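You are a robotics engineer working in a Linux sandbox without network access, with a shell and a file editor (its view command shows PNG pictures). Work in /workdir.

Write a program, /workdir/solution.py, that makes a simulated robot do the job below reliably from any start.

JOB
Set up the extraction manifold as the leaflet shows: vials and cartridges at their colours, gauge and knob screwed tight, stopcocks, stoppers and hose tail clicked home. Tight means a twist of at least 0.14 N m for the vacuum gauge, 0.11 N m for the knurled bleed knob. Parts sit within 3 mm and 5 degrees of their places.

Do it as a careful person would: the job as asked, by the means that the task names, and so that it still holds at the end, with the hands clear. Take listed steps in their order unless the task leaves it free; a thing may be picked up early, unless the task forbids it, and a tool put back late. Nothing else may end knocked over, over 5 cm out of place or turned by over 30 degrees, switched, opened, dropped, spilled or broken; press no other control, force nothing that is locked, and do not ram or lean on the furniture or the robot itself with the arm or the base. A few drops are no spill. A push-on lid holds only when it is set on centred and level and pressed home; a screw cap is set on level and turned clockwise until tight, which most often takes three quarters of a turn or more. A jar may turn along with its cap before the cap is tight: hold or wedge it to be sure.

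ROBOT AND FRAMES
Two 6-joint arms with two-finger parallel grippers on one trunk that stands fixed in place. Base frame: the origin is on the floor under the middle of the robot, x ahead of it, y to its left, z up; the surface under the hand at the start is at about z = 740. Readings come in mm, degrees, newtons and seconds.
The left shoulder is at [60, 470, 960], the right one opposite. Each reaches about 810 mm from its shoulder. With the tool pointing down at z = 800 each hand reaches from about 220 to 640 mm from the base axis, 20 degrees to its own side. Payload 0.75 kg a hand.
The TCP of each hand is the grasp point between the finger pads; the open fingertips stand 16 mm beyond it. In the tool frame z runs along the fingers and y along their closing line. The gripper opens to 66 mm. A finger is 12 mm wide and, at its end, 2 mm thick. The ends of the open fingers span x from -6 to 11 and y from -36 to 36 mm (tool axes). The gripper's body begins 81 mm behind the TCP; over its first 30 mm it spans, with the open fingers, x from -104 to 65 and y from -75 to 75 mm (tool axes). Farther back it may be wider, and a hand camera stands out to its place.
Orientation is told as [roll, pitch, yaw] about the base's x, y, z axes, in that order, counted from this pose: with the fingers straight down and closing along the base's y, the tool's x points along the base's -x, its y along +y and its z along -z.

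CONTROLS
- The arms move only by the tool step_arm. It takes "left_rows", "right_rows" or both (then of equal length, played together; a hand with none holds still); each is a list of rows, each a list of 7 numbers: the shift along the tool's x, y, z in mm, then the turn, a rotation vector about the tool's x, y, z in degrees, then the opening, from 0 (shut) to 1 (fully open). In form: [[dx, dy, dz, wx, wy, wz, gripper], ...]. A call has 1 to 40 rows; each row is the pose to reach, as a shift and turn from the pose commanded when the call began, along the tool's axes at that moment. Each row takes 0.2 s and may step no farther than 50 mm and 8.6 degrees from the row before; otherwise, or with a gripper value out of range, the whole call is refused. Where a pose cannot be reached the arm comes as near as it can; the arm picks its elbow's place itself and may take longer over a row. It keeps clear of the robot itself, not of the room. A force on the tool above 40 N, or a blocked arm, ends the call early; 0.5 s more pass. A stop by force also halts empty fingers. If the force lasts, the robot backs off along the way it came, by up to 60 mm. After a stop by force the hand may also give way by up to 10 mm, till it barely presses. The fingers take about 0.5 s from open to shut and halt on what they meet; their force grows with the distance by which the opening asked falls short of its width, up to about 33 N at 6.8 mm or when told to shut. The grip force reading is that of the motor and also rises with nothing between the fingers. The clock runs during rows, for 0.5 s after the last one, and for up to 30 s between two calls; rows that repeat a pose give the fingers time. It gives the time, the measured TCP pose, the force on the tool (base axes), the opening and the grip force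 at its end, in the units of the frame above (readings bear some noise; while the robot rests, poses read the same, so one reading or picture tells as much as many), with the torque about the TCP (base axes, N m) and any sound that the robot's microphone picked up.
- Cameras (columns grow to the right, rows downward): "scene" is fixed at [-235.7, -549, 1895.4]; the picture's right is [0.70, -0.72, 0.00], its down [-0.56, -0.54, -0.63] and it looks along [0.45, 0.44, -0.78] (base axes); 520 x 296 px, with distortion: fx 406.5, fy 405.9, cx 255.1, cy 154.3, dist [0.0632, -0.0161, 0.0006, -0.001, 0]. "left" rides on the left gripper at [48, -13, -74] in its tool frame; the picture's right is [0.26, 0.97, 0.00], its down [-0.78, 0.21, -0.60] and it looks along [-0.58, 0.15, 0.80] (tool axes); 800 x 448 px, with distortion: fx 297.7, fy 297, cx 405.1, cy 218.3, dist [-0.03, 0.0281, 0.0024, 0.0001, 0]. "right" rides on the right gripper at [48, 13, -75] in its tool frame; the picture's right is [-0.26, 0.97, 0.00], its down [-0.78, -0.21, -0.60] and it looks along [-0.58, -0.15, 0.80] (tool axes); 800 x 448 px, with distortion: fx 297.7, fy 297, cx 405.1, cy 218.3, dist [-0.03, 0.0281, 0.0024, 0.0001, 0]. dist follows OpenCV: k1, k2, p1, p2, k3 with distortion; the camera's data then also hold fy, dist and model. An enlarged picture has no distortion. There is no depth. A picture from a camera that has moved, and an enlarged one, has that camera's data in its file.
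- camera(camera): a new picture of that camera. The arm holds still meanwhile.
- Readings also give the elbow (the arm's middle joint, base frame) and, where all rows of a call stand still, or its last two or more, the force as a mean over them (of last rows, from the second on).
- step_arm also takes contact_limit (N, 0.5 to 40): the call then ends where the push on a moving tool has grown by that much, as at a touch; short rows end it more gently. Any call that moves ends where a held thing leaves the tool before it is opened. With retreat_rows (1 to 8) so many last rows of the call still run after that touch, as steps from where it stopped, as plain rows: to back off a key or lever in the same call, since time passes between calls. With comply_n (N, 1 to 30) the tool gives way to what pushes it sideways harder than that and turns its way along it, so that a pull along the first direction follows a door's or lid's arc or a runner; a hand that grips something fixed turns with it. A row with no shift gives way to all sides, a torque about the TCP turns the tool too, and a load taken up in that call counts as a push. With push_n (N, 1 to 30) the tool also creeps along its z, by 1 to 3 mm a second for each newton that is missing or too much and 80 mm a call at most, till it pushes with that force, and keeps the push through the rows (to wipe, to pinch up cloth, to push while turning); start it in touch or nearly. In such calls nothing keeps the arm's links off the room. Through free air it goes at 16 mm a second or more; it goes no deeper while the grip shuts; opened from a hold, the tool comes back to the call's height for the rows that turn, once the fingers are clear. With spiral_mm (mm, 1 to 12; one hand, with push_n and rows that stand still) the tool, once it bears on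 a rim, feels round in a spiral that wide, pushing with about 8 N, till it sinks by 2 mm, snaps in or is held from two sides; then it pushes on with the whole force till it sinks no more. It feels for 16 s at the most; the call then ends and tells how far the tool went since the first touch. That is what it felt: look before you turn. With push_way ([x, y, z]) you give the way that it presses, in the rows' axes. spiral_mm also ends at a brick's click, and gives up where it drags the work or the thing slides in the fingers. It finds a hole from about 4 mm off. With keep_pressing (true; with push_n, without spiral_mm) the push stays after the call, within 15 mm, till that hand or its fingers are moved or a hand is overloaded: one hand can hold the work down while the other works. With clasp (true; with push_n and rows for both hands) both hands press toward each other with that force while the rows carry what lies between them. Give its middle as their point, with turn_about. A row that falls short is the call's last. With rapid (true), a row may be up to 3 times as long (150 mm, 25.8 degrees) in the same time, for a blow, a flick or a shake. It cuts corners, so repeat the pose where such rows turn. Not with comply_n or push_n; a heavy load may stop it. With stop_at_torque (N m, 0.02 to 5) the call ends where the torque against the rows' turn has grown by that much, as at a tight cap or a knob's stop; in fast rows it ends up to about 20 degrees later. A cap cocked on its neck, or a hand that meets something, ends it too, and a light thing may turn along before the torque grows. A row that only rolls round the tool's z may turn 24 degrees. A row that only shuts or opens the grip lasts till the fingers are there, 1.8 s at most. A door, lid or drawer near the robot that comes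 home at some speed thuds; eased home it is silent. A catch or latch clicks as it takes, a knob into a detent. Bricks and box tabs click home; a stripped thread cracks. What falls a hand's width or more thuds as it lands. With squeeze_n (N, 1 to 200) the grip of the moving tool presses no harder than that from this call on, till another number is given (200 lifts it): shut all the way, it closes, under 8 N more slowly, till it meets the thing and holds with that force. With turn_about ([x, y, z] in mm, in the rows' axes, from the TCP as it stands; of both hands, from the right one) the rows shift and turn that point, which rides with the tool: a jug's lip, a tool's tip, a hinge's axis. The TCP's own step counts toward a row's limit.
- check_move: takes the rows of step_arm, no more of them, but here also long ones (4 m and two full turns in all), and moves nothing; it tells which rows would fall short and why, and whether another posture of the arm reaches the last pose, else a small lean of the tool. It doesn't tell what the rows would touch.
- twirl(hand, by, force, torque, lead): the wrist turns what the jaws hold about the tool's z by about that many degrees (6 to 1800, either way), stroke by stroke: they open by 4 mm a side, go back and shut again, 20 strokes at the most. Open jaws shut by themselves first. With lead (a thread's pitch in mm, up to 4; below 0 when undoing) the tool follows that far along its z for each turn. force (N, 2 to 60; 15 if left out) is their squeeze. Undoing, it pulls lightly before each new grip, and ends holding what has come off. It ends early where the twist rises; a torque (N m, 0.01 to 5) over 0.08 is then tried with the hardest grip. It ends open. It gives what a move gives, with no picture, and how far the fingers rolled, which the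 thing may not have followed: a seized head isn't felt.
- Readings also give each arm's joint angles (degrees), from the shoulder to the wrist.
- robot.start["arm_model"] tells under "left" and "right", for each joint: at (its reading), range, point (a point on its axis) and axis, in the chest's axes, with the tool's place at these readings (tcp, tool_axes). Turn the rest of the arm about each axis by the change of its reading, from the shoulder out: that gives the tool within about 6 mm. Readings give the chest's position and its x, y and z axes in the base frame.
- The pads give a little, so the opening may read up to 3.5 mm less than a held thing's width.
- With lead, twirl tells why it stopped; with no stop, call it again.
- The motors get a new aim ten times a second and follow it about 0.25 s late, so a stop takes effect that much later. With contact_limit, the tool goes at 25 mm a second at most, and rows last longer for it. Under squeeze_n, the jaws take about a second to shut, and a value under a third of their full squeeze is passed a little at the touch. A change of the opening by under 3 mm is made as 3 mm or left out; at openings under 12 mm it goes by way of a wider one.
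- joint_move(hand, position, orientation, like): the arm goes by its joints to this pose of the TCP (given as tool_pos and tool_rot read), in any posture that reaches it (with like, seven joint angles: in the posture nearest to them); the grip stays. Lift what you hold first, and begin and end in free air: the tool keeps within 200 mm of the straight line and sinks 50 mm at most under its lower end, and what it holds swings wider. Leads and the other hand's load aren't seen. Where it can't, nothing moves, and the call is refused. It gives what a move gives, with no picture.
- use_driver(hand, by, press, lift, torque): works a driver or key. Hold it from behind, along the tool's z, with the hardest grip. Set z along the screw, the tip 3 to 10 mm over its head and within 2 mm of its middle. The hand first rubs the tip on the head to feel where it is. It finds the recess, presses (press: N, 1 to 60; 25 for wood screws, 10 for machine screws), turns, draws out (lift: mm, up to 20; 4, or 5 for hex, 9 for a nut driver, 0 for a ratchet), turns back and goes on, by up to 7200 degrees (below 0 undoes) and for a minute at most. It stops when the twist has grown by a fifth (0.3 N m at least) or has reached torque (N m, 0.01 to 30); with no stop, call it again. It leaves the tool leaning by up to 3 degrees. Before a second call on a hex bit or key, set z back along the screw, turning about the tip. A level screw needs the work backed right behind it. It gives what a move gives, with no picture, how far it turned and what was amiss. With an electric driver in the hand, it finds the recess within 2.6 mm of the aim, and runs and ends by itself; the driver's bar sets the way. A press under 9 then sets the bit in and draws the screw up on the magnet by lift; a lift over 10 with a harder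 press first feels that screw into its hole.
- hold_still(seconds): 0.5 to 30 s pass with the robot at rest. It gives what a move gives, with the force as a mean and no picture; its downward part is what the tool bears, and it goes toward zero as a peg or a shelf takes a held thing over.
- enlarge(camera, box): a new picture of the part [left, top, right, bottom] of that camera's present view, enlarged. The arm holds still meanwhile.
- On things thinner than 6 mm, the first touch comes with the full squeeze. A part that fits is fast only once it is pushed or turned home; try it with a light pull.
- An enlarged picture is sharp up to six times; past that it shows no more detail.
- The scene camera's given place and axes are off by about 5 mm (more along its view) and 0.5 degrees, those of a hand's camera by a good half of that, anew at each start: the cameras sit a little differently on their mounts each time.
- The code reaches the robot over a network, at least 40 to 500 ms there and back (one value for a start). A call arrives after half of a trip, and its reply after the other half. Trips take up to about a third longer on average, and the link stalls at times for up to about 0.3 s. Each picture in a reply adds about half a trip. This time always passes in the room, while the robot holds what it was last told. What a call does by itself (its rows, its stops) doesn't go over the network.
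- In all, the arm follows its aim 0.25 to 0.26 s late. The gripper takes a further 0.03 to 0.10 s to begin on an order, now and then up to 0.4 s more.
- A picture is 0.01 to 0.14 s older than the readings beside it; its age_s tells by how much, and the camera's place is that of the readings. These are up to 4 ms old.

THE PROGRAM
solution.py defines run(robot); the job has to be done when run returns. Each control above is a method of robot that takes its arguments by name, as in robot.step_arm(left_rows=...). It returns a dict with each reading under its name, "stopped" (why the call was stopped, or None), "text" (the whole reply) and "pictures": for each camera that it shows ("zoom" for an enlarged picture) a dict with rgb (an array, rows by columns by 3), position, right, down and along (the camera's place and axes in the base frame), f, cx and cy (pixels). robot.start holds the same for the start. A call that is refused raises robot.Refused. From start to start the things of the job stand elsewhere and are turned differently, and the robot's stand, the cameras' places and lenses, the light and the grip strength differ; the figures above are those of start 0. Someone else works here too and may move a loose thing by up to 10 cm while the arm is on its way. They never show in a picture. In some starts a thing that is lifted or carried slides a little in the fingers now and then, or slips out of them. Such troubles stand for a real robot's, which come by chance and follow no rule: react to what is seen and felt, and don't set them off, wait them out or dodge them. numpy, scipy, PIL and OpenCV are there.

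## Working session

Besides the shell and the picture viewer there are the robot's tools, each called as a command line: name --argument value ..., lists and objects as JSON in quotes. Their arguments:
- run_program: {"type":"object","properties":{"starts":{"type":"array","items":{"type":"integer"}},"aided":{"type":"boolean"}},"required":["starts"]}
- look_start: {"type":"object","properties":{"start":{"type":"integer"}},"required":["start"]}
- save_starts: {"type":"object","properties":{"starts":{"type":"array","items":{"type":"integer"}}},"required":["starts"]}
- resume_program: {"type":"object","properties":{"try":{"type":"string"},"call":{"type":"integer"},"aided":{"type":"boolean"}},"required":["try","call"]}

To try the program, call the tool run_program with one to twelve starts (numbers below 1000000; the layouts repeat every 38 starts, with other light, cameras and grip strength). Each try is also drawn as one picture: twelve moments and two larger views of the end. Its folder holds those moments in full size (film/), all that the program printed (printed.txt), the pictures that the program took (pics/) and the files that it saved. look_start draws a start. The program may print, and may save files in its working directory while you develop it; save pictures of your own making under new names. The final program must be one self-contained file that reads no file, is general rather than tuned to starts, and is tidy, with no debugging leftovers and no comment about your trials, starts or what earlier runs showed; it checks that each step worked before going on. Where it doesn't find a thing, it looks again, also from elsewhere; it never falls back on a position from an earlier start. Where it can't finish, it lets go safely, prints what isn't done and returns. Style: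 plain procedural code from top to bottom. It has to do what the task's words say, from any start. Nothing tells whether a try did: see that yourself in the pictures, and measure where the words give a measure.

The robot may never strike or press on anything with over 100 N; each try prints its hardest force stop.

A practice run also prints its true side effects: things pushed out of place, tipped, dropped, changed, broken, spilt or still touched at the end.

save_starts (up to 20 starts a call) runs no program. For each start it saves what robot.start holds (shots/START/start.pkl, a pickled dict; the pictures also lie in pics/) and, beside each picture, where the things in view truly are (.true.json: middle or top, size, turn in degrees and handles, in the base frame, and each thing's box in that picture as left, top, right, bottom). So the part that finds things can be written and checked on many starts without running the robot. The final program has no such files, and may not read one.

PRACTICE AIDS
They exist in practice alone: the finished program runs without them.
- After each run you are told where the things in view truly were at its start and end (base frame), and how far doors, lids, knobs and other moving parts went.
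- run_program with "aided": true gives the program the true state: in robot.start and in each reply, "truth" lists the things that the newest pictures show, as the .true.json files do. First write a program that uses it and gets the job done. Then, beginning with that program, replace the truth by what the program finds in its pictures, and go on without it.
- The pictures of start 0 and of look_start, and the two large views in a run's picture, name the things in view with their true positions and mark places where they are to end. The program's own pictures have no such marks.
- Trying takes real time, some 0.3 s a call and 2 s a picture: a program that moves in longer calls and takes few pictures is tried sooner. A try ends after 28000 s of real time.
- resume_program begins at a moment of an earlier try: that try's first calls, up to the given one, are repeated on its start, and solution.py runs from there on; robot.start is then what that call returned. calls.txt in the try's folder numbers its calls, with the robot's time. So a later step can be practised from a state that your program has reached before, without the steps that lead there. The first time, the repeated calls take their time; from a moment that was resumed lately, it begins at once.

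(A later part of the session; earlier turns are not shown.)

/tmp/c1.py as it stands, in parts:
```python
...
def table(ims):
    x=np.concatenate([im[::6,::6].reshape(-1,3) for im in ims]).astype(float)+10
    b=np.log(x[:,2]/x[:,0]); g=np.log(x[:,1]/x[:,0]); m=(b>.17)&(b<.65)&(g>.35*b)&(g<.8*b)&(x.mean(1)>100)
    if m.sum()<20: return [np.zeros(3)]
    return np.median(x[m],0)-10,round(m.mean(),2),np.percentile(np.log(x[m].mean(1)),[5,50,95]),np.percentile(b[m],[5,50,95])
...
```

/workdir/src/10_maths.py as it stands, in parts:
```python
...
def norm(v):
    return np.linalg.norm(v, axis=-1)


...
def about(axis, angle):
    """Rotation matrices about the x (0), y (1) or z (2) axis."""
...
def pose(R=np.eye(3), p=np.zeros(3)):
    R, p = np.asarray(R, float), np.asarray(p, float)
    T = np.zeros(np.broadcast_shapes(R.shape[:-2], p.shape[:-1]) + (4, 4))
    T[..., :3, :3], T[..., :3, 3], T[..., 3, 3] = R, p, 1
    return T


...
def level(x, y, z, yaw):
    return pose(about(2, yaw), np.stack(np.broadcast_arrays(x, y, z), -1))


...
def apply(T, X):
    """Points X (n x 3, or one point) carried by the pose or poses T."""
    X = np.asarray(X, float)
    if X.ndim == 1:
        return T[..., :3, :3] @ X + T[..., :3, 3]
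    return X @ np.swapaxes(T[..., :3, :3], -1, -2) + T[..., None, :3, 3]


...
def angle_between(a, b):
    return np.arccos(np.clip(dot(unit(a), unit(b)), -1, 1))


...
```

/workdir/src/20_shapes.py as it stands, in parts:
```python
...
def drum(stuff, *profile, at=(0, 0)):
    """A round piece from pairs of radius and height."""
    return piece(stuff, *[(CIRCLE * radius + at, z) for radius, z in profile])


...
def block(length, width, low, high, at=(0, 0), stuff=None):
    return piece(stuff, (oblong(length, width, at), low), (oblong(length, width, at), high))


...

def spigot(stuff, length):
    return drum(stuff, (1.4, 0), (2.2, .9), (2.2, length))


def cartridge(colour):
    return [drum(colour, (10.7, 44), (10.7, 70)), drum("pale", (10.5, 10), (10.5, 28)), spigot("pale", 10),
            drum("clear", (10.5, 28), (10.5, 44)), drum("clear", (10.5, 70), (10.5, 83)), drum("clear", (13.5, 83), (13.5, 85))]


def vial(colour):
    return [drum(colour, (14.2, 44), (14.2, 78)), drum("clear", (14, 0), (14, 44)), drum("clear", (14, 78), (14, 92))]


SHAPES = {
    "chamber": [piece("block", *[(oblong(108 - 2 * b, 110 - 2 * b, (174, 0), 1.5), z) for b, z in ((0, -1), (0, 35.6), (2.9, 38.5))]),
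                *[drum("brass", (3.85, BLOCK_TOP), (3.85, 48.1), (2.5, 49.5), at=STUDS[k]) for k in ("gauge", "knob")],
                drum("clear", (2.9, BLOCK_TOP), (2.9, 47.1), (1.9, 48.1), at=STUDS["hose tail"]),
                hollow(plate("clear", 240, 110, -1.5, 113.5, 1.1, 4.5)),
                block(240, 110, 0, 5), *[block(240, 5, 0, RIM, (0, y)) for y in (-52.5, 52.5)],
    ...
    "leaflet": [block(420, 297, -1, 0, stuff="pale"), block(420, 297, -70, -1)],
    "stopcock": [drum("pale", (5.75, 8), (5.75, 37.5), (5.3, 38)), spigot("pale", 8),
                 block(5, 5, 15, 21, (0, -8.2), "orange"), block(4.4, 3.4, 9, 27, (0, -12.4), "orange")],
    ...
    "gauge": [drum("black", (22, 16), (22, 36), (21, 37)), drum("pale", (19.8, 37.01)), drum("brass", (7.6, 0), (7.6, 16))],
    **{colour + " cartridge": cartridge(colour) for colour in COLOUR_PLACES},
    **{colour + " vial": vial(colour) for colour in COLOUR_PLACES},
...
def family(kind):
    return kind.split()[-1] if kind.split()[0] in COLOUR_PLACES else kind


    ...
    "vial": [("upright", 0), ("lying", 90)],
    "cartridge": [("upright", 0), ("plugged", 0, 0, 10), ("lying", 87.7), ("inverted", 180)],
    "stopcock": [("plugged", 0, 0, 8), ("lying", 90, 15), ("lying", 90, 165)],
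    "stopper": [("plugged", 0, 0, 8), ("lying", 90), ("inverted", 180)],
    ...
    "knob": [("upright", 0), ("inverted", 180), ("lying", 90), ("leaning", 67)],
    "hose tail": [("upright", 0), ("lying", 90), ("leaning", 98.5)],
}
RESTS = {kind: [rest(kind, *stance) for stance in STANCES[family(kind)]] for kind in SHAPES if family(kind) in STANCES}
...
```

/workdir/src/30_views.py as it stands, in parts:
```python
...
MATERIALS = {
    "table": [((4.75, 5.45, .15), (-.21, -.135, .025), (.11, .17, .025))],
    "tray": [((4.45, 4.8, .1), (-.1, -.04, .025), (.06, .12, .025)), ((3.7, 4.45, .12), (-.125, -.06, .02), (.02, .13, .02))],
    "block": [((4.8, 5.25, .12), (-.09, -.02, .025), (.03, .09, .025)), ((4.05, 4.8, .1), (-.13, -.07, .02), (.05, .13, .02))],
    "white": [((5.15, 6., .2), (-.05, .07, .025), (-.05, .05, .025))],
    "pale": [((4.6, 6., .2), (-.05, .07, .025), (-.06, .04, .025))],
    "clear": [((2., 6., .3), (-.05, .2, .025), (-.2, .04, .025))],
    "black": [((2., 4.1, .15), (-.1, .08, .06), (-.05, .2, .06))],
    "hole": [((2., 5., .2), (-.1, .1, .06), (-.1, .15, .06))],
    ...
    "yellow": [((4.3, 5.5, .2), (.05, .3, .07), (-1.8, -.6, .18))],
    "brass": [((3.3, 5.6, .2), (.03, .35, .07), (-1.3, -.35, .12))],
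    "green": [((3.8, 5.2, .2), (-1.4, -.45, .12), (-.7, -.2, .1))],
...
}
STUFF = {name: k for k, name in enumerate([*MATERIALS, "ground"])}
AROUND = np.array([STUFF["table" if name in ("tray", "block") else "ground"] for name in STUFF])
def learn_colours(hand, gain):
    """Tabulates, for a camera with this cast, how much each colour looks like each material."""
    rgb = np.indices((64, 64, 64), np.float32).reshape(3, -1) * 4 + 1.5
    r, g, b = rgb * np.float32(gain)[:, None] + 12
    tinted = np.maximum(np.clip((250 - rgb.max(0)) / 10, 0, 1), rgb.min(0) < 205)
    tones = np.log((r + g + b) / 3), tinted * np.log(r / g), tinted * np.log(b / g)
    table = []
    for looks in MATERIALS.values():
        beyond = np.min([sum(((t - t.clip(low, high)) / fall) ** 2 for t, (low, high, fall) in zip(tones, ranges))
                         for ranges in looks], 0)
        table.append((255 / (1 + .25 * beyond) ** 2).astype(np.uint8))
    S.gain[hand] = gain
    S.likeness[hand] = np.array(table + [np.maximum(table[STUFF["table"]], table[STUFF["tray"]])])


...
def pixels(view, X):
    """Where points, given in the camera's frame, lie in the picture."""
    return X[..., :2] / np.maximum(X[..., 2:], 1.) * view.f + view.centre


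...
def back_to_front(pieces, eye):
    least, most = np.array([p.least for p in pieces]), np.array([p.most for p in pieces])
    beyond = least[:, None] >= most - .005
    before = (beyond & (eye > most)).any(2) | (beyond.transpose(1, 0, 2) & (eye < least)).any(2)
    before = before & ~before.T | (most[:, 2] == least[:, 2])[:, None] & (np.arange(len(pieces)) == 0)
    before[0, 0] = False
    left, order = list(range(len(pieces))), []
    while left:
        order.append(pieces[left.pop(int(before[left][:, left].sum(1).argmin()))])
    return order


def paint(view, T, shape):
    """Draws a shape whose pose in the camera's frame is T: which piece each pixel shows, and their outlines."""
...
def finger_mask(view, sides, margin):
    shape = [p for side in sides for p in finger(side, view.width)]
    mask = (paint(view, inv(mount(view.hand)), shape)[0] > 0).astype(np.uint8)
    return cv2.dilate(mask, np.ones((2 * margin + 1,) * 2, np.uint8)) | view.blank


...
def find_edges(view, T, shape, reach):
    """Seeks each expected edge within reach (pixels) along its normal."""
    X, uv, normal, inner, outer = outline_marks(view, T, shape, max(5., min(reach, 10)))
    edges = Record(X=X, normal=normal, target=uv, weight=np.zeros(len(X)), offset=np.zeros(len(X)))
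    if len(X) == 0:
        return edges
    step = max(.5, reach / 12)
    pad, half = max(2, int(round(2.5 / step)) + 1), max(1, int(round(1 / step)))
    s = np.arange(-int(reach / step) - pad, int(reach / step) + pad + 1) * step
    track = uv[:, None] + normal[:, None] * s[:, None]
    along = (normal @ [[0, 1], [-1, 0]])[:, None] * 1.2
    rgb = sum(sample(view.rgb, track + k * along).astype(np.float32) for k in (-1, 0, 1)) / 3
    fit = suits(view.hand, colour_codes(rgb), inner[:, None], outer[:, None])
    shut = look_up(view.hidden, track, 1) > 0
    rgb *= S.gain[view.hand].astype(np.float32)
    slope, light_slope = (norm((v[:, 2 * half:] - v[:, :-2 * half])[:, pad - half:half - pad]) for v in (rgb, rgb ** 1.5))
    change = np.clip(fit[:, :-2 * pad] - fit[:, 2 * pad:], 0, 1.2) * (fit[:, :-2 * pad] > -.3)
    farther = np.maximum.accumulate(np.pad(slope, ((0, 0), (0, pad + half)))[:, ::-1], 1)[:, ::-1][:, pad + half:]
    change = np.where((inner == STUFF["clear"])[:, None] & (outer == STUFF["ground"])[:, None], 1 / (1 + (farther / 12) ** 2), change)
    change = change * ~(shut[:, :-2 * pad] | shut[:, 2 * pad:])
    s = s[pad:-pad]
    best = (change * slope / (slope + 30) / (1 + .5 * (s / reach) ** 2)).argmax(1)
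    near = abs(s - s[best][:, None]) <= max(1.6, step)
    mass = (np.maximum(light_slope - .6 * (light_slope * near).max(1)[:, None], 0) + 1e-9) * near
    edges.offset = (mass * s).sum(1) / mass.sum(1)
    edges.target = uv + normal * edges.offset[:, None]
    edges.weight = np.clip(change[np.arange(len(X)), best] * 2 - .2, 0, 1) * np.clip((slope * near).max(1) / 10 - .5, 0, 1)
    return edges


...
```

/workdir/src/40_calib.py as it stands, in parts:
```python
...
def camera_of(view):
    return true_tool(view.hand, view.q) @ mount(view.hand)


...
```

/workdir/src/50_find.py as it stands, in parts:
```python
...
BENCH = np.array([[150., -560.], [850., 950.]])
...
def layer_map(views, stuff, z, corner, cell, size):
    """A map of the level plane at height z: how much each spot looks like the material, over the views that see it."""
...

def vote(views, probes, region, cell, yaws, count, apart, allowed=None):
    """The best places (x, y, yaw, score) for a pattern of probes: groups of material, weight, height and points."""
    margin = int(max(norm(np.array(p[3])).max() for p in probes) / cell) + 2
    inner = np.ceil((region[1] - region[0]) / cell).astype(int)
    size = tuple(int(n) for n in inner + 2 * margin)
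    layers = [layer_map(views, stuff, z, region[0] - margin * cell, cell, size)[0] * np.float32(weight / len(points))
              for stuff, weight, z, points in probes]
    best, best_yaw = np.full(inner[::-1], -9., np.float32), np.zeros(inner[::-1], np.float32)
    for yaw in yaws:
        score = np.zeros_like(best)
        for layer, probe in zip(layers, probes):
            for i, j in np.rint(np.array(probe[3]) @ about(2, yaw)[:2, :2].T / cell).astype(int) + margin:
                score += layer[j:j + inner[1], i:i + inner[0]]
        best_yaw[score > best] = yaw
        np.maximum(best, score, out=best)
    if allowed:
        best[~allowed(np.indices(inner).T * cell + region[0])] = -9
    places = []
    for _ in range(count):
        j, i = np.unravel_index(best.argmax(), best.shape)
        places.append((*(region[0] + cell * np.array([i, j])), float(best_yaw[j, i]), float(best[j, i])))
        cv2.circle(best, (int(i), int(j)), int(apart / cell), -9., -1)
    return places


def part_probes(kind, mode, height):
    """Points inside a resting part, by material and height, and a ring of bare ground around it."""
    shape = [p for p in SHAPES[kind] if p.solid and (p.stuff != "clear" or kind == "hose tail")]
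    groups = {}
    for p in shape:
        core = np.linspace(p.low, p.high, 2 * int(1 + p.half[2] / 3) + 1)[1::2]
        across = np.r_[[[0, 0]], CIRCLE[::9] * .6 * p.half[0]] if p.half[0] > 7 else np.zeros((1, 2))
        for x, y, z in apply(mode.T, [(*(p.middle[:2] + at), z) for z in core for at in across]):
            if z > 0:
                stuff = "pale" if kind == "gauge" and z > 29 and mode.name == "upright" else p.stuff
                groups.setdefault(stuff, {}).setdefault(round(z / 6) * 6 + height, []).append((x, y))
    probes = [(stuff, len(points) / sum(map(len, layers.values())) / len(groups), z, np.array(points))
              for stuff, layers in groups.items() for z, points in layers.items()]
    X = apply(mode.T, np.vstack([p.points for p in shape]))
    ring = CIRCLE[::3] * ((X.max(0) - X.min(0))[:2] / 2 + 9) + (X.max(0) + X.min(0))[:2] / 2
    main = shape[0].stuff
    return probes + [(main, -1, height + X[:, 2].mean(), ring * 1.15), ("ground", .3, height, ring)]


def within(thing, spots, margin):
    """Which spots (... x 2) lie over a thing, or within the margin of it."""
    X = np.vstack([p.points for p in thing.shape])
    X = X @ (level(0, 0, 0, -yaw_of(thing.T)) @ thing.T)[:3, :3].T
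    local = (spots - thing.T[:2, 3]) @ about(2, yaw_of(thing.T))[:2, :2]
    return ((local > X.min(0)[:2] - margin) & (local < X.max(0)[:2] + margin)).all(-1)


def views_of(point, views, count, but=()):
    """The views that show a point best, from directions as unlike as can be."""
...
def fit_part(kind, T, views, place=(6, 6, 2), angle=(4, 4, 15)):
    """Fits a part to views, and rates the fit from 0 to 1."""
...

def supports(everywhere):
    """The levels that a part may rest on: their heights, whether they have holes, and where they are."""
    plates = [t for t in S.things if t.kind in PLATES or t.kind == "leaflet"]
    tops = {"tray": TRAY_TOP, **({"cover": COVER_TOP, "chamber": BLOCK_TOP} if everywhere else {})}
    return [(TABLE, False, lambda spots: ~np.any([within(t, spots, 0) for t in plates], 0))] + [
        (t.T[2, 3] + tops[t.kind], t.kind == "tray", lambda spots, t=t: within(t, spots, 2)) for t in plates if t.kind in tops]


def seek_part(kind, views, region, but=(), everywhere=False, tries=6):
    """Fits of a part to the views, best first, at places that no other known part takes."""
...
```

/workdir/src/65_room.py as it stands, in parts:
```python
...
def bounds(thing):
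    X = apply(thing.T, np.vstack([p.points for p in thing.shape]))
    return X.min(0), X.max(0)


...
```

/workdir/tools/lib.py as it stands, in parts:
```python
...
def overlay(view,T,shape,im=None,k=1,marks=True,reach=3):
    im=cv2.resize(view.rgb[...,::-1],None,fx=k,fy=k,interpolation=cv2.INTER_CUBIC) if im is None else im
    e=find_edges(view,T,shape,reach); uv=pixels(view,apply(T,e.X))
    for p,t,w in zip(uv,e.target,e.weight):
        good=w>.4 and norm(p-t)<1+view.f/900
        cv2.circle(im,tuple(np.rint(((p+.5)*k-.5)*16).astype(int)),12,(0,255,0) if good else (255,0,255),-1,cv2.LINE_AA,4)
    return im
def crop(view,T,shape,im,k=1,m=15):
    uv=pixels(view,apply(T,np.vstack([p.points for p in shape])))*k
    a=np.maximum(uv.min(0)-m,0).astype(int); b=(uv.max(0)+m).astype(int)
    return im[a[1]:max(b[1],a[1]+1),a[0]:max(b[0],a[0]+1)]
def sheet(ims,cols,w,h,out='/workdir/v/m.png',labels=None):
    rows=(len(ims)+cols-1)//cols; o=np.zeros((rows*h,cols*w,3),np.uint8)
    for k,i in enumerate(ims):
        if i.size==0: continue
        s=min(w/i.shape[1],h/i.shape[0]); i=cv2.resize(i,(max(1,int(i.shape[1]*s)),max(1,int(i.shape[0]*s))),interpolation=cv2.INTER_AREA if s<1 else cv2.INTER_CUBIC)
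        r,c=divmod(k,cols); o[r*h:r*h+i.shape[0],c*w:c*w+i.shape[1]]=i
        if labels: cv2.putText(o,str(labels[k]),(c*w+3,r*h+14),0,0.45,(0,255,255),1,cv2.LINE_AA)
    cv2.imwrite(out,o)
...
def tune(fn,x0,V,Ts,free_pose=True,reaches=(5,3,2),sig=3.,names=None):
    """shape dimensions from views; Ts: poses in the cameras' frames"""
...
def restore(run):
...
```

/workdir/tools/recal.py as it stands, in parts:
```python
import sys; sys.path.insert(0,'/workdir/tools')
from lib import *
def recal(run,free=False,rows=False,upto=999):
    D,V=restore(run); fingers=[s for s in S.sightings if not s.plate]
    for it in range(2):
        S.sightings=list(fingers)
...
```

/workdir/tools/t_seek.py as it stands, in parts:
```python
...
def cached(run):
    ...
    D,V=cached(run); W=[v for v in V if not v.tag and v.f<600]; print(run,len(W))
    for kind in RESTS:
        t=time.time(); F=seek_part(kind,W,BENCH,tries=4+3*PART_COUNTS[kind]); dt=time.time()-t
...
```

```bash
cd /workdir; cat > tools/t_parts.py <<'E'
import sys; sys.path.insert(0,'/workdir/tools')
from t_seek import *
from collections import defaultdict
W={0: [('hose', [257.0, -80.0, 765.0]), ('knob', [282.0, -167.0, 770.0]), ('gauge', [246.0, -288.0, 762.0])], 7: [('hose', [303.0, -26.0, 747.0]), ('knob', [321.0, -135.0, 770.0]), ('gauge', [339.0, -238.0, 780.0])], 30: [('hose', [332.0, -92.0, 760.0]), ('gauge', [396.0, -210.0, 780.0])]}
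def collect():
    G=defaultdict(list)
    for s in (0,7,30):
        _,V2=restore(f'015_start{s}'); D,V=cached(f'014_start{s}'); groups=defaultdict(list)
        for v in V:
            if v.tag and v.tag['name'].split()[-1] in('cartridge','stopcock','stopper','vial'):
                w=v.tag['name'].split(); groups[(w[-1] if w[0] not in COLOUR_PLACES else w[0]+' '+w[-1],*v.tag['centre'])].append(v)
        for v in V2:
            if v.tag!='gripper': groups[({'hose':'hose tail'}.get(v.tag,v.tag),*dict(W[s])[v.tag])].append(v)
        for (kind,*c),vs in groups.items():
            if 'vial' in kind:
                T=level(c[0],c[1],740,0); f=fit_part(kind,T,vs,(8,8,1),(1,1,1)); f.mode=Record(name='up')
            else:
                F=seek_part(kind,vs,np.array(c[:2])+[[-20],[20]])
                if not F: print('none',kind); continue
                f=F[0]
            f2=fit_part(kind,f.T,vs,(2,2,1),(2,2,5)); print(s,kind,f.mode.name,f'{f2.rating:.2f} {f2.share:.2f} {f2.colours:.2f}',apply(f2.T,[0,0,HEIGHT[kind]/2]),c,round(angle_between(f2.T[:3,2],EZ)/DEG,1),round(np.arcsin(f2.T[2,1])/DEG,1))
            for v in vs: G[kind].append((v,inv(camera_of(v))@f2.T,S.likeness[v.hand],S.gain[v.hand],s))
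    for k in G:
        for v,T,l,g,s in G[k]: v.hand=(s,v.hand) if isinstance(v.hand,str) else v.hand; S.likeness[v.hand]=l; S.gain[v.hand]=g
    return G
if __name__=='__main__':
    G=collect(); ims=[]
    def go(kinds,fn,x0):
        out=[]
        V=[g[0] for k in kinds for g in G[k]]; Ts=[g[1] for k in kinds for g in G[k]]
        if not V: return
        print(kinds,len(V)); x,Ts=tune(fn,x0,V,Ts,reaches=(10,6,4,3,2),sig=2)
        for k in np.linspace(0,len(V)-1,3).astype(int): ims.append(crop(V[k],Ts[k],fn(x),overlay(V[k],Ts[k],fn(x),k=1)))
    go(['stopcock'],lambda x:[drum("pale",(x[0],x[1]),(x[0],37.5),(x[0]-.5,38)),drum("pale",(x[2]-.8,0),(x[2],.9),(x[2],x[1])),block(x[3],x[5]-5.8,x[4]-x[3]/2,x[4]+x[3]/2,(0,-(5.8+x[5])/2),"orange"),block(x[6],x[7]-x[5],x[4]-x[8],x[4]+x[8],(0,-(x[5]+x[7])/2),"orange")],[5.75,8,2.2,5,18,10.7,4.4,14.1,9])
    go(['stopper'],lambda x:[drum("black",(6.5,x[0]),(6.5,26-x[1]),(6.5-x[1],26)),drum("black",(x[2]-.8,0),(x[2],.9),(x[2],x[0]))],[8,1.5,2.2])
    go(['hose tail'],lambda x:[drum("clear",(7.2,0),(8,.8),(8,x[0]-.8),(7.2,x[0])),*[drum("clear",(x[1],38-k*x[3]),(x[2],38-(k-1)*x[3])) for k in (1,2,3)],drum("clear",(x[4],x[0]),(x[4],38-3*x[3]))],[14,5.2,3.8,6,3.8])
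    go(['knob'],lambda x:[drum("brass",(12.8,x[0]),(12.8,24-x[1]),(12.8-x[1],24)),drum("brass",(x[2],0),(x[2],x[0]))],[11,1.4,8])
    go(['gauge'],lambda x:[drum("black",(22,x[0]),(22,37-x[1]),(22-x[1],37)),drum("pale",(x[2],37.01)),drum("brass",(x[3],0),(x[3],x[0]))],[16,1,19.8,7.6])
    for c in('red','yellow'): go([c+' cartridge'],lambda x:[drum(c,(x[0],x[1]),(x[0],x[2])),drum("pale",(x[3],10),(x[3],x[4])),spigot("pale",10),drum("clear",(x[3],x[4]),(x[3],x[1])),drum("clear",(x[3],x[2]),(x[3],x[5])),drum("clear",(13.5,x[5]),(13.5,85))],[10.7,44,70,10.5,28,83])
    for c in('red','blue','green'): go([c+' vial'],lambda x:[drum(c,(x[0],x[1]),(x[0],x[2])),drum("clear",(14,0),(14,x[1])),drum("clear",(14,x[2]),(14,92))],[14.2,44,78])
    sheet(ims,8,220,220)
E
rm -f v/m.png; python tools/t_parts.py | grep -v '^left\|^right\|^{\|^misfit'
```

```text
0 red cartridge plugged 0.84 0.84 0.77 [ 442.91 -128.9   791.3 ] [442.0, -133.0, 790.0] 0.4 -0.3
0 stopcock plugged 0.60 0.60 0.66 [385.85 -81.33 770.02] [382.0, -84.0, 769.0] 1.9 0.8
0 stopper plugged 0.51 0.77 0.26 [326.19 -76.77 763.52] [326.0, -79.0, 763.0] 0.4 -0.3
0 red vial up 0.92 0.96 0.56 [376.82 505.81 785.16] [382.0, 501.0, 786.0] 0.7 -0.6
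0 hose tail leaning 0.78 0.78 0.60 [257.47 -78.14 765.1 ] [257.0, -80.0, 765.0] 96.4 -0.1
0 knob upright 0.71 0.71 0.96 [ 282.56 -168.37  771.77] [282.0, -167.0, 770.0] 5.1 -5.1
0 gauge inverted 0.35 0.57 0.21 [ 247.42 -289.58  760.14] [246.0, -288.0, 762.0] 179.6 0.3
7 red cartridge upright 0.81 0.81 0.72 [ 600.28 -140.12  783.15] [596.0, -146.0, 782.0] 0.7 -0.2
7 yellow cartridge plugged 0.85 0.85 0.78 [ 510.69 -216.36  790.21] [505.0, -221.0, 790.0] 0.5 0.2
7 stopcock lying 0.82 0.82 0.77 [422.63 -47.55 747.04] [419.0, -48.0, 745.0] 90.5 21.2
7 stopcock plugged 0.78 0.78 0.65 [ 449.3  -128.99  769.16] [441.0, -133.0, 769.0] 0.8 0.4
7 stopper inverted 0.10 0.36 -0.13 [384.18 -25.63 753.29] [387.0, -27.0, 746.0] 175.9 2.5
7 stopper plugged 0.54 0.76 0.31 [ 389.24 -130.05  763.37] [385.0, -133.0, 763.0] 0.3 0.1
7 red vial up 0.91 0.96 0.54 [329.07 308.13 784.74] [331.0, 306.0, 786.0] 0.8 -0.7
7 hose tail lying 0.35 0.35 0.60 [303.95 -39.91 748.36] [303.0, -26.0, 747.0] 89.1 -0.3
7 knob upright 0.71 0.71 0.94 [ 320.1  -135.56  770.57] [321.0, -135.0, 770.0] 3.9 -3.3
7 gauge upright 0.88 0.88 0.67 [ 337.34 -240.47  776.44] [339.0, -238.0, 780.0] 1.4 -1.2
30 red cartridge plugged 0.86 0.86 0.81 [ 558.97 -137.17  790.41] [555.0, -133.0, 790.0] 0.5 0.1
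30 yellow cartridge upright 0.77 0.79 0.57 [ 565.99 -303.22  781.8 ] [562.0, -299.0, 782.0] 0.4 0.4
30 stopcock plugged 0.82 0.82 0.81 [ 499.46 -136.95  768.98] [491.0, -133.0, 769.0] 0.2 -0.0
30 stopper inverted 0.16 0.28 0.16 [412.9  -12.84 751.62] [407.0, -8.0, 746.0] 176.0 -0.8
30 stopper plugged 0.82 0.86 0.55 [ 438.91 -137.02  763.57] [435.0, -133.0, 763.0] 0.1 0.0
30 red vial up 0.83 0.83 0.93 [460.85 480.29 785.68] [455.0, 484.0, 786.0] 0.2 -0.2
30 hose tail upright 0.88 0.88 0.60 [331.68 -89.85 759.5 ] [332.0, -92.0, 760.0] 0.8 0.3
30 gauge upright 0.81 0.81 0.73 [ 393.93 -208.89  776.72] [396.0, -210.0, 780.0] 0.7 -0.6
['stopcock'] 12
tuned [ 5.95  8.33  2.39  5.22 17.5  10.33  3.98 13.7   8.99] +- [0.01 0.03 0.01 0.02 0.03 0.02 0.02 0.02 0.02] res 0.12 1705
['stopper'] 15
tuned [7.47 1.96 2.2 ] +- [0.37 0.37 1.  ] res 0.06 868
['hose tail'] 9
tuned [14.4   5.02  3.46  5.87  3.99] +- [0.03 0.01 0.02 0.01 0.03] res 0.21 803
['knob'] 6
tuned [12.62  2.41  8.68] +- [0.06 0.04 0.02] res 0.35 716
['gauge'] 9
tuned [15.61  1.33 19.54  7.81] +- [0.01 0.01 0.01 0.01] res 0.12 2554
['red cartridge'] 9
tuned [11.42 42.93 69.94 11.26 23.53 83.81] +- [0.01 0.05 0.07 0.01 0.48 0.1 ] res 0.17 1403
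['yellow cartridge'] 6
tuned [11.53 42.58 69.55 11.29 24.35 83.23] +- [0.02 0.07 0.09 0.02 0.55 0.13] res 0.17 884
['red vial'] 6
tuned [14.41 43.14 77.09] +- [0.02 0.07 0.09] res 0.43 1045
```

View /workdir/v/m.png

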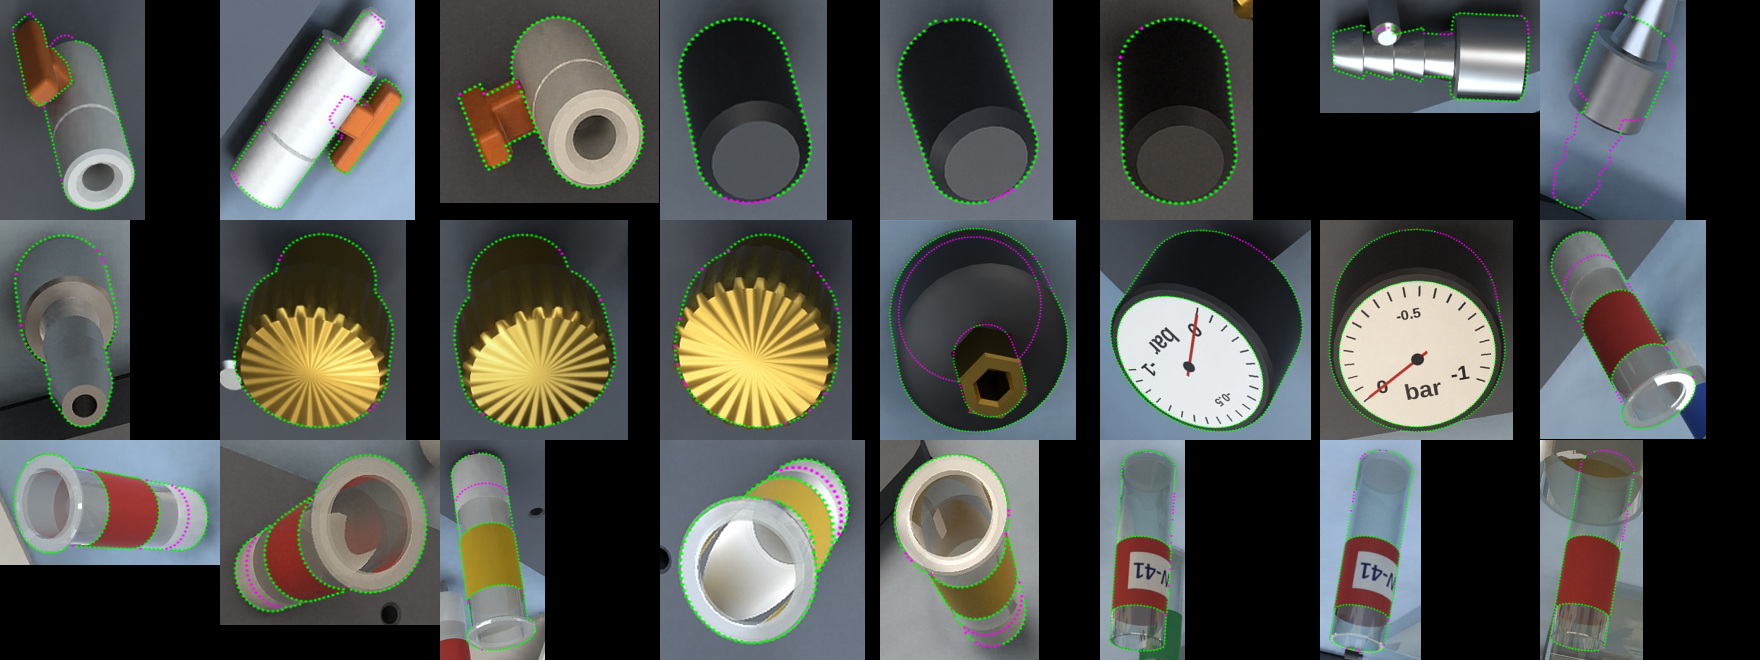

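```bash
cd /workdir; python - <<'E'
p='src/20_shapes.py'; s=open(p).read()
i=s.index('def spigot'); j=s.index('SHAPES = {')
s=s[:i]+'''def spigot(stuff, length):
    return drum(stuff, (1.5, 0), (2.35, .9), (2.35, length))


def cartridge(colour):
    return [drum(colour, (11.45, 42.8), (11.45, 69.8)), drum("pale", (11.25, 10), (11.25, 42.8)), spigot("pale", 10),
            drum("clear", (11.25, 69.8), (11.25, 83.4)), drum("clear", (13.5, 83.4), (13.5, 85))]


def vial(colour):
    return [drum(colour, (14.3, 43), (14.3, 77)), drum("clear", (14, 0), (14, 43)), drum("clear", (14, 77), (14, 92))]


'''+s[j:]
i=s.index('    "stopcock": [drum'); j=s.index('    **{colour + " cartridge"')
s=s[:i]+'''    "stopcock": [drum("pale", (5.95, 8), (5.95, 37.5), (5.4, 38)), spigot("pale", 8),
                 block(5.2, 4.3, 14.9, 20.1, (0, -8.15), "orange"), block(4, 3.5, 8.5, 26.5, (0, -12.05), "orange")],
    "stopper": [drum("black", (6.5, 8), (6.5, 24.3), (4.8, 26)), spigot("black", 8)],
    "hose tail": [drum("clear", (7.2, 0), (8, .8), (8, 13.6), (7.2, 14.4)), drum("clear", (4, 14.4), (4, 20.3)),
                  *[drum("clear", (5, z), (3.5, z + 5.9)) for z in (20.3, 26.2, 32.1)]],
    "knob": [drum("brass", (12.8, 12.5), (12.8, 22), (10.8, 24)), drum("brass", (8.6, 0), (8.6, 12.5))],
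    "gauge": [drum("black", (22, 15.6), (22, 35.7), (20.7, 37)), drum("pale", (19.55, 37.01)), drum("brass", (7.8, 0), (7.8, 15.6))],
'''+s[j:]
s=s.replace('("lying", 90, 15), ("lying", 90, 165)','("lying", 90, 19), ("lying", 90, 161)').replace('("lying", 87.7)','("lying", 88.3)').replace('("leaning", 98.5)','("leaning", 97)')
open(p,'w').write(s)
p='src/30_views.py'; s=open(p).read()
s=s.replace("(most[:, 2] == least[:, 2])[:, None] &","((most[:, 2] == least[:, 2]) & (eye[2] > most[:, 2]))[:, None] &")
open(p,'w').write(s)
E
cat > /tmp/b.py <<'E'
import sys; sys.path.insert(0,'/workdir/tools')
from t_parts import *
A=defaultdict(list)
def tones(v,m):
    c=v.rgb[m>0][::3]*S.gain[v.hand]+12
    return np.c_[np.log(c.mean(1)),np.log(c[:,0]/c[:,1]),np.log(c[:,2]/c[:,1])]
for s in (0,7,30):
    _,V2=restore(f'015_start{s}'); D,V=cached(f'014_start{s}'); V=V+[v for v in V2 if v.tag!='gripper']
    P=[]
    if s==7: P=[('stopper',level(391,-26,740,y*DEG)@RESTS['stopper'][1].T) for y in range(0,360,30)]
    if s==30: P=[('stopper',level(412,-12,740,y*DEG)@RESTS['stopper'][1].T) for y in range(0,360,30)]
    P+= [('stopper',level(*{0:(326.2,-76.8),7:(389.2,-130),30:(438.9,-137)}[s],750,0)),('gauge',{0:level(247.4,-289.6,777,0)@pose(about(0,np.pi)),7:level(337.3,-240.5,758,0),30:level(393.9,-208.9,758,0)}[s])]
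    for k,(kind,T) in enumerate(P):
        for v in views_of(T[:3,3]+[0,0,12],V,8):
            lab,o=paint(v,inv(camera_of(v))@T,SHAPES[kind])
            if k<len(P)-2:
                if k: continue
                m=np.zeros_like(lab); uv=pixels(v,apply(inv(camera_of(v)),apply(T,[0,0,13]))); cv2.circle(m,tuple(uv.astype(int).tolist()),int(3*v.f/250),1,-1); A[s,'lying stopper'].append(tones(v,m)); continue
            for i,oo in enumerate(o): A[s,kind+oo[0]].append(tones(v,cv2.erode((lab==i+1).astype(np.uint8),np.ones((5,5)))*(v.hidden==0)))
            A[s,kind+' around'].append(tones(v,(cv2.dilate(lab,np.ones((15,15)))>0)&(cv2.dilate(lab,np.ones((7,7)))==0)&(v.hidden==0)))
    for v in V[4:30:3]:
        m=finger_mask(v,(-1,1),0)-v.blank; A[s,'finger'+v.hand].append(tones(v,cv2.erode(m,np.ones((9,9)))))
for k,a in sorted(A.items(),key=lambda k:k[0][::-1]):
    a=np.vstack(a)
    if len(a): print(k,len(a),*np.percentile(a,[3,20,50,80,97],0).T)
E
python /tmp/b.py
```

```text
(0, 'fingerleft') 87736 [3.15 3.56 3.76 3.97 4.76] [-0.14 -0.08 -0.05 -0.01  0.03] [-0.05 -0.    0.03  0.07  0.11]
(7, 'fingerleft') 94522 [3.42 3.67 3.87 4.03 4.3 ] [-0.12 -0.08 -0.05 -0.03  0.02] [-0.02  0.01  0.04  0.07  0.11]
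(30, 'fingerleft') 87213 [3.13 3.56 3.74 3.96 4.23] [-0.12 -0.06 -0.04 -0.01  0.03] [-0.06 -0.02  0.02  0.06  0.09]
(0, 'fingerright') 136972 [3.43 3.58 3.69 3.92 4.65] [-0.11 -0.08 -0.05 -0.03  0.02] [-0.02  0.01  0.04  0.07  0.11]
(7, 'fingerright') 123129 [3.51 3.65 3.79 4.02 4.48] [-0.11 -0.08 -0.06 -0.04 -0.01] [0.   0.03 0.05 0.07 0.11]
(30, 'fingerright') 112909 [3.21 3.48 3.72 3.9  4.54] [-0.12 -0.07 -0.03  0.    0.05] [-0.07 -0.01  0.02  0.06  0.11]
(0, 'gauge around') 7212 [4.19 4.62 4.86 4.99 5.07] [-0.18 -0.16 -0.15 -0.12 -0.04] [0.05 0.11 0.13 0.15 0.17]
(7, 'gauge around') 7542 [3.38 4.22 4.66 5.05 5.26] [-0.19 -0.15 -0.11 -0.08 -0.04] [0.05 0.09 0.11 0.13 0.15]
(30, 'gauge around') 8000 [3.35 4.04 4.52 4.67 5.11] [-0.16 -0.08 -0.06 -0.04  0.07] [-0.05  0.06  0.08  0.1   0.14]
(0, 'gaugeblack') 61647 [3.31 3.79 4.09 4.3  4.46] [-0.15 -0.1  -0.04 -0.02  0.01] [0.01 0.03 0.06 0.1  0.14]
(7, 'gaugeblack') 35558 [3.32 3.4  3.6  3.9  4.24] [-0.13 -0.11 -0.08 -0.05 -0.03] [0.03 0.07 0.09 0.12 0.14]
(30, 'gaugeblack') 35738 [3.37 3.46 3.58 3.92 4.4 ] [-0.12 -0.07 -0.03 -0.01  0.02] [-0.01  0.03  0.05  0.08  0.14]
(0, 'gaugebrass') 13390 [2.67 3.13 3.52 4.47 5.37] [-0.01  0.09  0.15  0.2   0.53] [-0.98 -0.71 -0.5  -0.28  0.01]
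(7, 'gaugebrass') 140 [3.15 3.18 3.24 3.76 4.93] [-0.05  0.05  0.08  0.12  0.19] [-0.66 -0.54 -0.49 -0.33 -0.  ]
(30, 'gaugebrass') 421 [3.1  3.21 3.31 3.37 3.43] [0.08 0.12 0.15 0.18 0.22] [-0.83 -0.7  -0.62 -0.55 -0.39]
(7, 'gaugepale') 39896 [4.55 5.28 5.38 5.42 5.46] [-0.05 -0.04 -0.04 -0.03 -0.02] [0.01 0.01 0.01 0.02 0.05]
(30, 'gaugepale') 43317 [4.31 5.4  5.5  5.52 5.63] [-0.07 -0.04 -0.04 -0.03  0.04] [-0.03  0.01  0.02  0.03  0.05]
(7, 'lying stopper') 1077 [3.81 3.97 4.26 4.41 4.61] [-0.1  -0.05 -0.04 -0.03 -0.02] [0.03 0.04 0.05 0.07 0.11]
(30, 'lying stopper') 1135 [3.83 4.19 4.32 4.5  4.63] [-0.63 -0.04 -0.03 -0.01  0.01] [-0.27  0.02  0.04  0.05  0.07]
(0, 'stopper around') 3314 [4.15 4.36 4.55 4.7  4.82] [-0.1  -0.09 -0.08 -0.06 -0.04] [0.06 0.08 0.09 0.1  0.12]
(7, 'stopper around') 3436 [4.24 4.38 4.53 4.68 4.79] [-0.11 -0.1  -0.09 -0.07 -0.05] [0.07 0.08 0.1  0.12 0.12]
(30, 'stopper around') 3898 [4.02 4.24 4.45 4.66 5.5 ] [-0.08 -0.07 -0.06 -0.04 -0.02] [0.02 0.06 0.08 0.09 0.1 ]
(0, 'stopperblack') 12865 [3.2  3.41 3.73 4.37 4.61] [-0.11 -0.08 -0.05 -0.02  0.01] [0.01 0.04 0.07 0.09 0.13]
(7, 'stopperblack') 12396 [3.41 3.49 3.78 4.31 4.54] [-0.1  -0.07 -0.06 -0.04 -0.02] [0.03 0.05 0.08 0.1  0.12]
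(30, 'stopperblack') 16936 [3.07 3.27 3.66 4.21 4.53] [-0.07 -0.04 -0.02  0.01  0.07] [-0.04  0.01  0.04  0.06  0.11]
```

```bash
cd /workdir; python - <<'E'
p='src/30_views.py'; s=open(p).read()
s=s.replace('''    "black": [((2., 4.1, .15), (-.1, .08, .06), (-.05, .2, .06))],''','''    "ground": [((4.5, 5.45, .12), (-.21, -.135, .025), (.11, .17, .025)), ((4.42, 4.8, .1), (-.1, -.055, .02), (.07, .12, .02))],
    "black": [((2., 4.1, .12), (-.12, .08, .05), (-.05, .16, .05)), ((4.1, 4.45, .08), (-.05, .02, .015), (0, .06, .015))],''')
s=s.replace('enumerate([*MATERIALS, "ground"])','enumerate(MATERIALS)').replace('''np.array(table + [np.maximum(table[STUFF["table"]], table[STUFF["tray"]])])''','np.array(table)')
s=s.replace('"brass": [((3.3, 5.6, .2), (.03, .35, .07), (-1.3, -.35, .12))]','"brass": [((2.9, 5.6, .2), (.05, .35, .07), (-1.3, -.35, .12))]')
s=s.replace('''    change = np.where((inner == STUFF["clear"])[:, None] & (outer == STUFF["ground"])[:, None], 1 / (1 + (farther / 12) ** 2), change)
''','''    outermost = (outer == STUFF["ground"]) * np.select([inner == STUFF["clear"], inner == STUFF["black"]], [1, .45])
    change = np.maximum(change, outermost[:, None] / (1 + (farther / 12) ** 2))
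''')
open(p,'w').write(s)
p='src/50_find.py'; s=open(p).read()
i=s.index('def vote('); j=s.index('    best, best_yaw =')
s=s[:i]+'''def vote(views, probes, region, cell, yaws, count, apart, allowed=None, maps=None):
    """The best places (x, y, yaw, score) for a pattern of probes: groups of material, weight, height and points."""
    margin = int(max(72, *[norm(np.array(p[3])).max() for p in probes]) / cell) + 2
    inner = np.ceil((region[1] - region[0]) / cell).astype(int)
    size, maps = tuple(int(n) for n in inner + 2 * margin), {} if maps is None else maps
    for stuff, _, z, _ in probes:
        if (stuff, z, size) not in maps:
            maps[stuff, z, size] = layer_map(views, stuff, z, region[0] - margin * cell, cell, size)[0]
    layers = [maps[stuff, z, size] * np.float32(weight / len(points)) for stuff, weight, z, points in probes]
'''+s[j:]
s=s.replace('''                stuff = "pale" if kind == "gauge" and z > 29 and mode.name == "upright" else p.stuff
                groups.setdefault(stuff, {}).setdefault(round(z / 6) * 6 + height, []).append((x, y))
''','''                groups.setdefault(p.stuff, {}).setdefault(round(z / 6) * 6 + height, []).append((x, y))
    if kind == "gauge" and mode.name == "upright":
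        groups = {"pale": {height + 36: CIRCLE[::6] * 14}, "black": {height + 24: CIRCLE[::3] * 21}}
''')
s=s.replace('''    main = shape[0].stuff
    return probes + [(main, -1, height + X[:, 2].mean(), ring * 1.15), ("ground", .3, height, ring)]''','''    return probes + [(next(iter(groups)), -1, round(X[:, 2].mean() / 6) * 6 + height, ring * 1.15), ("ground", .4, height, ring)]''')
i=s.index('def supports(')
s=s[:i]+'''def supports(region, everywhere):
    """The levels that a part may rest on in a region: height, whether it has holes, its extent, and a test of spots."""
    plates = [t for t in S.things if t.kind in PLATES or t.kind == "leaflet"]
    tops = {"tray": TRAY_TOP, **({"cover": COVER_TOP, "chamber": BLOCK_TOP} if everywhere else {})}
    levels = [(TABLE, False, region, lambda spots: ~np.any([within(t, spots, 0) for t in plates], 0))]
    for t in plates:
        low, high = bounds(t)
        extent = np.array([np.maximum(low[:2] - 4, region[0]), np.minimum(high[:2] + 4, region[1])])
        if t.kind in tops and (extent[1] > extent[0] + 4).all():
            levels.append((t.T[2, 3] + tops[t.kind], t.kind == "tray", extent, lambda spots, t=t: within(t, spots, 2)))
    return levels


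def seek_part(kind, views, region, but=(), everywhere=False, tries=5, maps=None):
    """Fits of a part to the views, best first, at places that no other known part takes."""
    others = [t for t in S.things if t.kind in RESTS and not any(t is b for b in but)]
    guesses, maps = [], {} if maps is None else maps
    for height, holed, extent, over in supports(region, everywhere):
        spots = np.indices(np.ceil((extent[1] - extent[0]) / 2).astype(int)).T * 2 + extent[0]
        allowed = over(spots) & ~np.any([np.zeros(spots.shape[:2], bool), *[within(t, spots, 3) for t in others]], 0)
        for mode in RESTS[kind]:
            if holed or not mode.sunk:
                yaws = [0] if mode.round else np.arange(24) * 15 * DEG
                for x, y, yaw, score in vote(views, part_probes(kind, mode, height), extent, 2, yaws, PART_COUNTS[kind] + 2, 20, allowed, maps):
                    guesses.append((score, mode, height, x, y, yaw))
    places, fits = [], []
    for score, mode, height, x, y, yaw in sorted(guesses, key=lambda g: -g[0]):
        first = next((p for p in places if np.hypot(p[0] - x, p[1] - y) < 20), None)
        if first is None and len(places) < tries:
            first = x, y, score
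            places.append(first)
        if first is None or score < max(.45, first[2] - .3):
            continue
        shown = views_of(apply(level(x, y, height, yaw) @ mode.T, [0, 0, HEIGHT[kind] / 2]), views, 3, but)
        for half_turn in (0,) if mode.round or family(kind) not in ("hose tail", "stopper", "knob") else (0, np.pi):
            if shown:
                start = level(x, y, height, yaw + half_turn) @ mode.T
                fit = fit_part(kind, start, shown)
                fit.rating *= np.exp(-(angle_between(fit.T[2, :3], start[2, :3]) / .4) ** 2)
                fit.mode, fit.height, fit.score, fit.views = mode, height, score, shown
                fits.append(fit)
    return sorted(fits, key=lambda f: -f.rating)
'''
s=s.replace("    if allowed:\n        best[~allowed(np.indices(inner).T * cell + region[0])] = -9","    if allowed is not None:\n        best[~allowed] = -9")
open(p,'w').write(s)
p='tools/t_seek.py'; s=open(p).read()
i=s.index("    for kind in RESTS:")
s=s[:i]+'''    maps={}; t0=time.time()
    for kind in sorted(RESTS,key=lambda k:['cartridge','vial','gauge','knob','stopcock','stopper','hose tail'].index(family(k))):
        t=time.time(); F=seek_part(kind,W,BENCH,tries=2+PART_COUNTS[kind],maps=maps); dt=time.time()-t
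        print(kind,f'{dt:.1f}s',[(o['centre'],o['tilt']) for o in D['truth'] if all(w in o['name'].split() for w in kind.split())])
        n=0; seen=[]
        for f in F:
            c=apply(f.T,[0,0,HEIGHT[kind]/2]); dup=[k for k in seen if norm((k[0]-c)[:2])<20]
            if dup and dup[0][1]: continue
            if dup: dup[0][1]=1
            else: seen.append([c,0]); n+=1
            if n>PART_COUNTS[kind]+1: break
            if not dup and n<=PART_COUNTS[kind] and f.rating>.3: S.things.append(Record(kind=kind,T=f.T,shape=SHAPES[kind]))
            if dup: print(f'       ({f.rating:.2f} {f.mode.name})')
            else: print(f'   {"*" if n<=PART_COUNTS[kind] else " "}{f.rating:.2f} sh {f.share:.2f} col {f.colours:.2f} vote {f.score:.2f}',f.mode.name,round(f.height),c.round(),round(angle_between(f.T[:3,2],EZ)/DEG),len(f.views))
'''
open(p,'w').write(s)
E
python tools/t_seek.py 014_start7 | python -c "
import sys,re
print(re.sub(r'\n       \(',' (',sys.stdin.read()))"
```

```text
014_start7 31
red cartridge 6.2s [([596.0, -146.0, 782.0], 0)]
   *0.91 sh 0.91 col 0.65 vote 0.87 upright 740 [ 601. -140.  783.] 1 3
    0.06 sh 0.07 col 0.38 vote 0.83 inverted 740 [271. 891. 783.] 179 2
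yellow cartridge 3.4s [([505.0, -221.0, 790.0], 0)]
   *0.92 sh 0.93 col 0.74 vote 0.77 plugged 758 [ 511. -216.  791.] 1 3 (0.68 upright)
    0.06 sh 0.07 col 0.37 vote 0.83 inverted 740 [271. 891. 783.] 179 2
green cartridge 2.2s [([536.0, 2.0, 752.0], 88)]
   *0.82 sh 0.90 col 0.77 vote 1.14 lying 740 [539.   8. 751.] 90 3
    0.06 sh 0.07 col 0.38 vote 0.84 inverted 740 [271. 891. 783.] 179 2
blue cartridge 2.2s [([573.0, -215.0, 782.0], 0)]
   *0.09 sh 0.11 col 0.37 vote 0.83 inverted 740 [389. 892. 783.] 179 2
    0.06 sh 0.08 col 0.38 vote 0.84 inverted 740 [272. 891. 783.] 179 2
red vial 0.7s [([331.0, 306.0, 786.0], 0)]
   *0.90 sh 0.90 col 0.74 vote 0.85 upright 740 [329. 309. 786.] 0 3 (0.26 upright)
    0.04 sh 0.16 col -0.16 vote 0.72 upright 740 [ 586. -136.  785.] 1 3
yellow vial 0.8s [([383.0, 694.0, 786.0], 0)]
   *0.14 sh 0.26 col 0.17 vote 1.05 lying 758 [ 320. -115.  770.] 92 3
    0.08 sh 0.13 col 0.21 vote 1.08 lying 758 [ 332. -134.  773.] 90 3
green vial 0.8s [([480.0, 438.0, 786.0], 0)]
   *0.91 sh 0.91 col 0.74 vote 0.81 upright 740 [476. 443. 786.] 0 3
    0.16 sh 0.24 col 0.28 vote 0.87 lying 740 [528.  27. 754.] 87 3
blue vial 0.8s [([391.0, 642.0, 786.0], 0)]
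   *0.86 sh 0.86 col 0.67 vote 1.01 upright 740 [385. 646. 786.] 1 3 (0.64 upright)
    0.13 sh 0.28 col 0.07 vote 0.86 upright 740 [ 570. -209.  786.] 2 3
gauge 5.1s []
   *0.93 sh 0.93 col 0.78 vote 0.94 upright 758 [ 338. -240.  776.] 0 3 (0.56 upright)
    0.07 sh 0.16 col 0.05 vote 0.92 inverted 758 [ 319. -134.  775.] 176 3 (0.06 lying)
knob 1.8s []
   *0.87 sh 0.88 col 0.92 vote 1.33 upright 758 [ 321. -136.  770.] 3 3 (0.73 inverted)
    0.11 sh 0.24 col 0.06 vote 0.61 leaning 758 [ 523. -218.  771.] 67 2
stopcock 2.2s [([419.0, -48.0, 745.0], 90), ([441.0, -133.0, 769.0], 0), ([441.0, -177.0, 769.0], 0), ([559.0, -289.0, 745.0], 90)]
   *0.87 sh 0.87 col 0.81 vote 1.24 plugged 758 [ 450. -129.  769.] 1 3
   *0.86 sh 0.86 col 0.85 vote 1.23 plugged 758 [ 450. -173.  769.] 0 3
   *0.86 sh 0.88 col 0.70 vote 1.03 lying 740 [ 561. -285.  747.] 92 3
   *0.83 sh 0.84 col 0.60 vote 1.23 lying 740 [423. -48. 746.] 90 3 (0.61 lying) (0.61 lying)
    0.03 sh 0.19 col -0.22 vote 0.71 plugged 758 [ 426. -134.  769.] 1 3 (0.01 lying)
stopper 0.8s [([387.0, -27.0, 746.0], 90)]
   *0.79 sh 0.79 col 0.64 vote 1.19 plugged 758 [ 389. -130.  763.] 0 3 (0.79 inverted)
   *0.73 sh 0.84 col 0.47 vote 1.19 lying 740 [391. -23. 746.] 90 3 (0.42 lying)
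    0.22 sh 0.42 col 0.13 vote 1.09 lying 740 [506. 907. 746.] 90 1 (0.21 lying)
hose tail 2.8s []
   *0.83 sh 0.83 col 0.60 vote 1.25 leaning 740 [304. -20. 746.] 96 3 (0.80 lying)
    0.48 sh 0.49 col 0.60 vote 1.03 leaning 740 [308. -44. 747.] 94 3 (0.46 lying)
```

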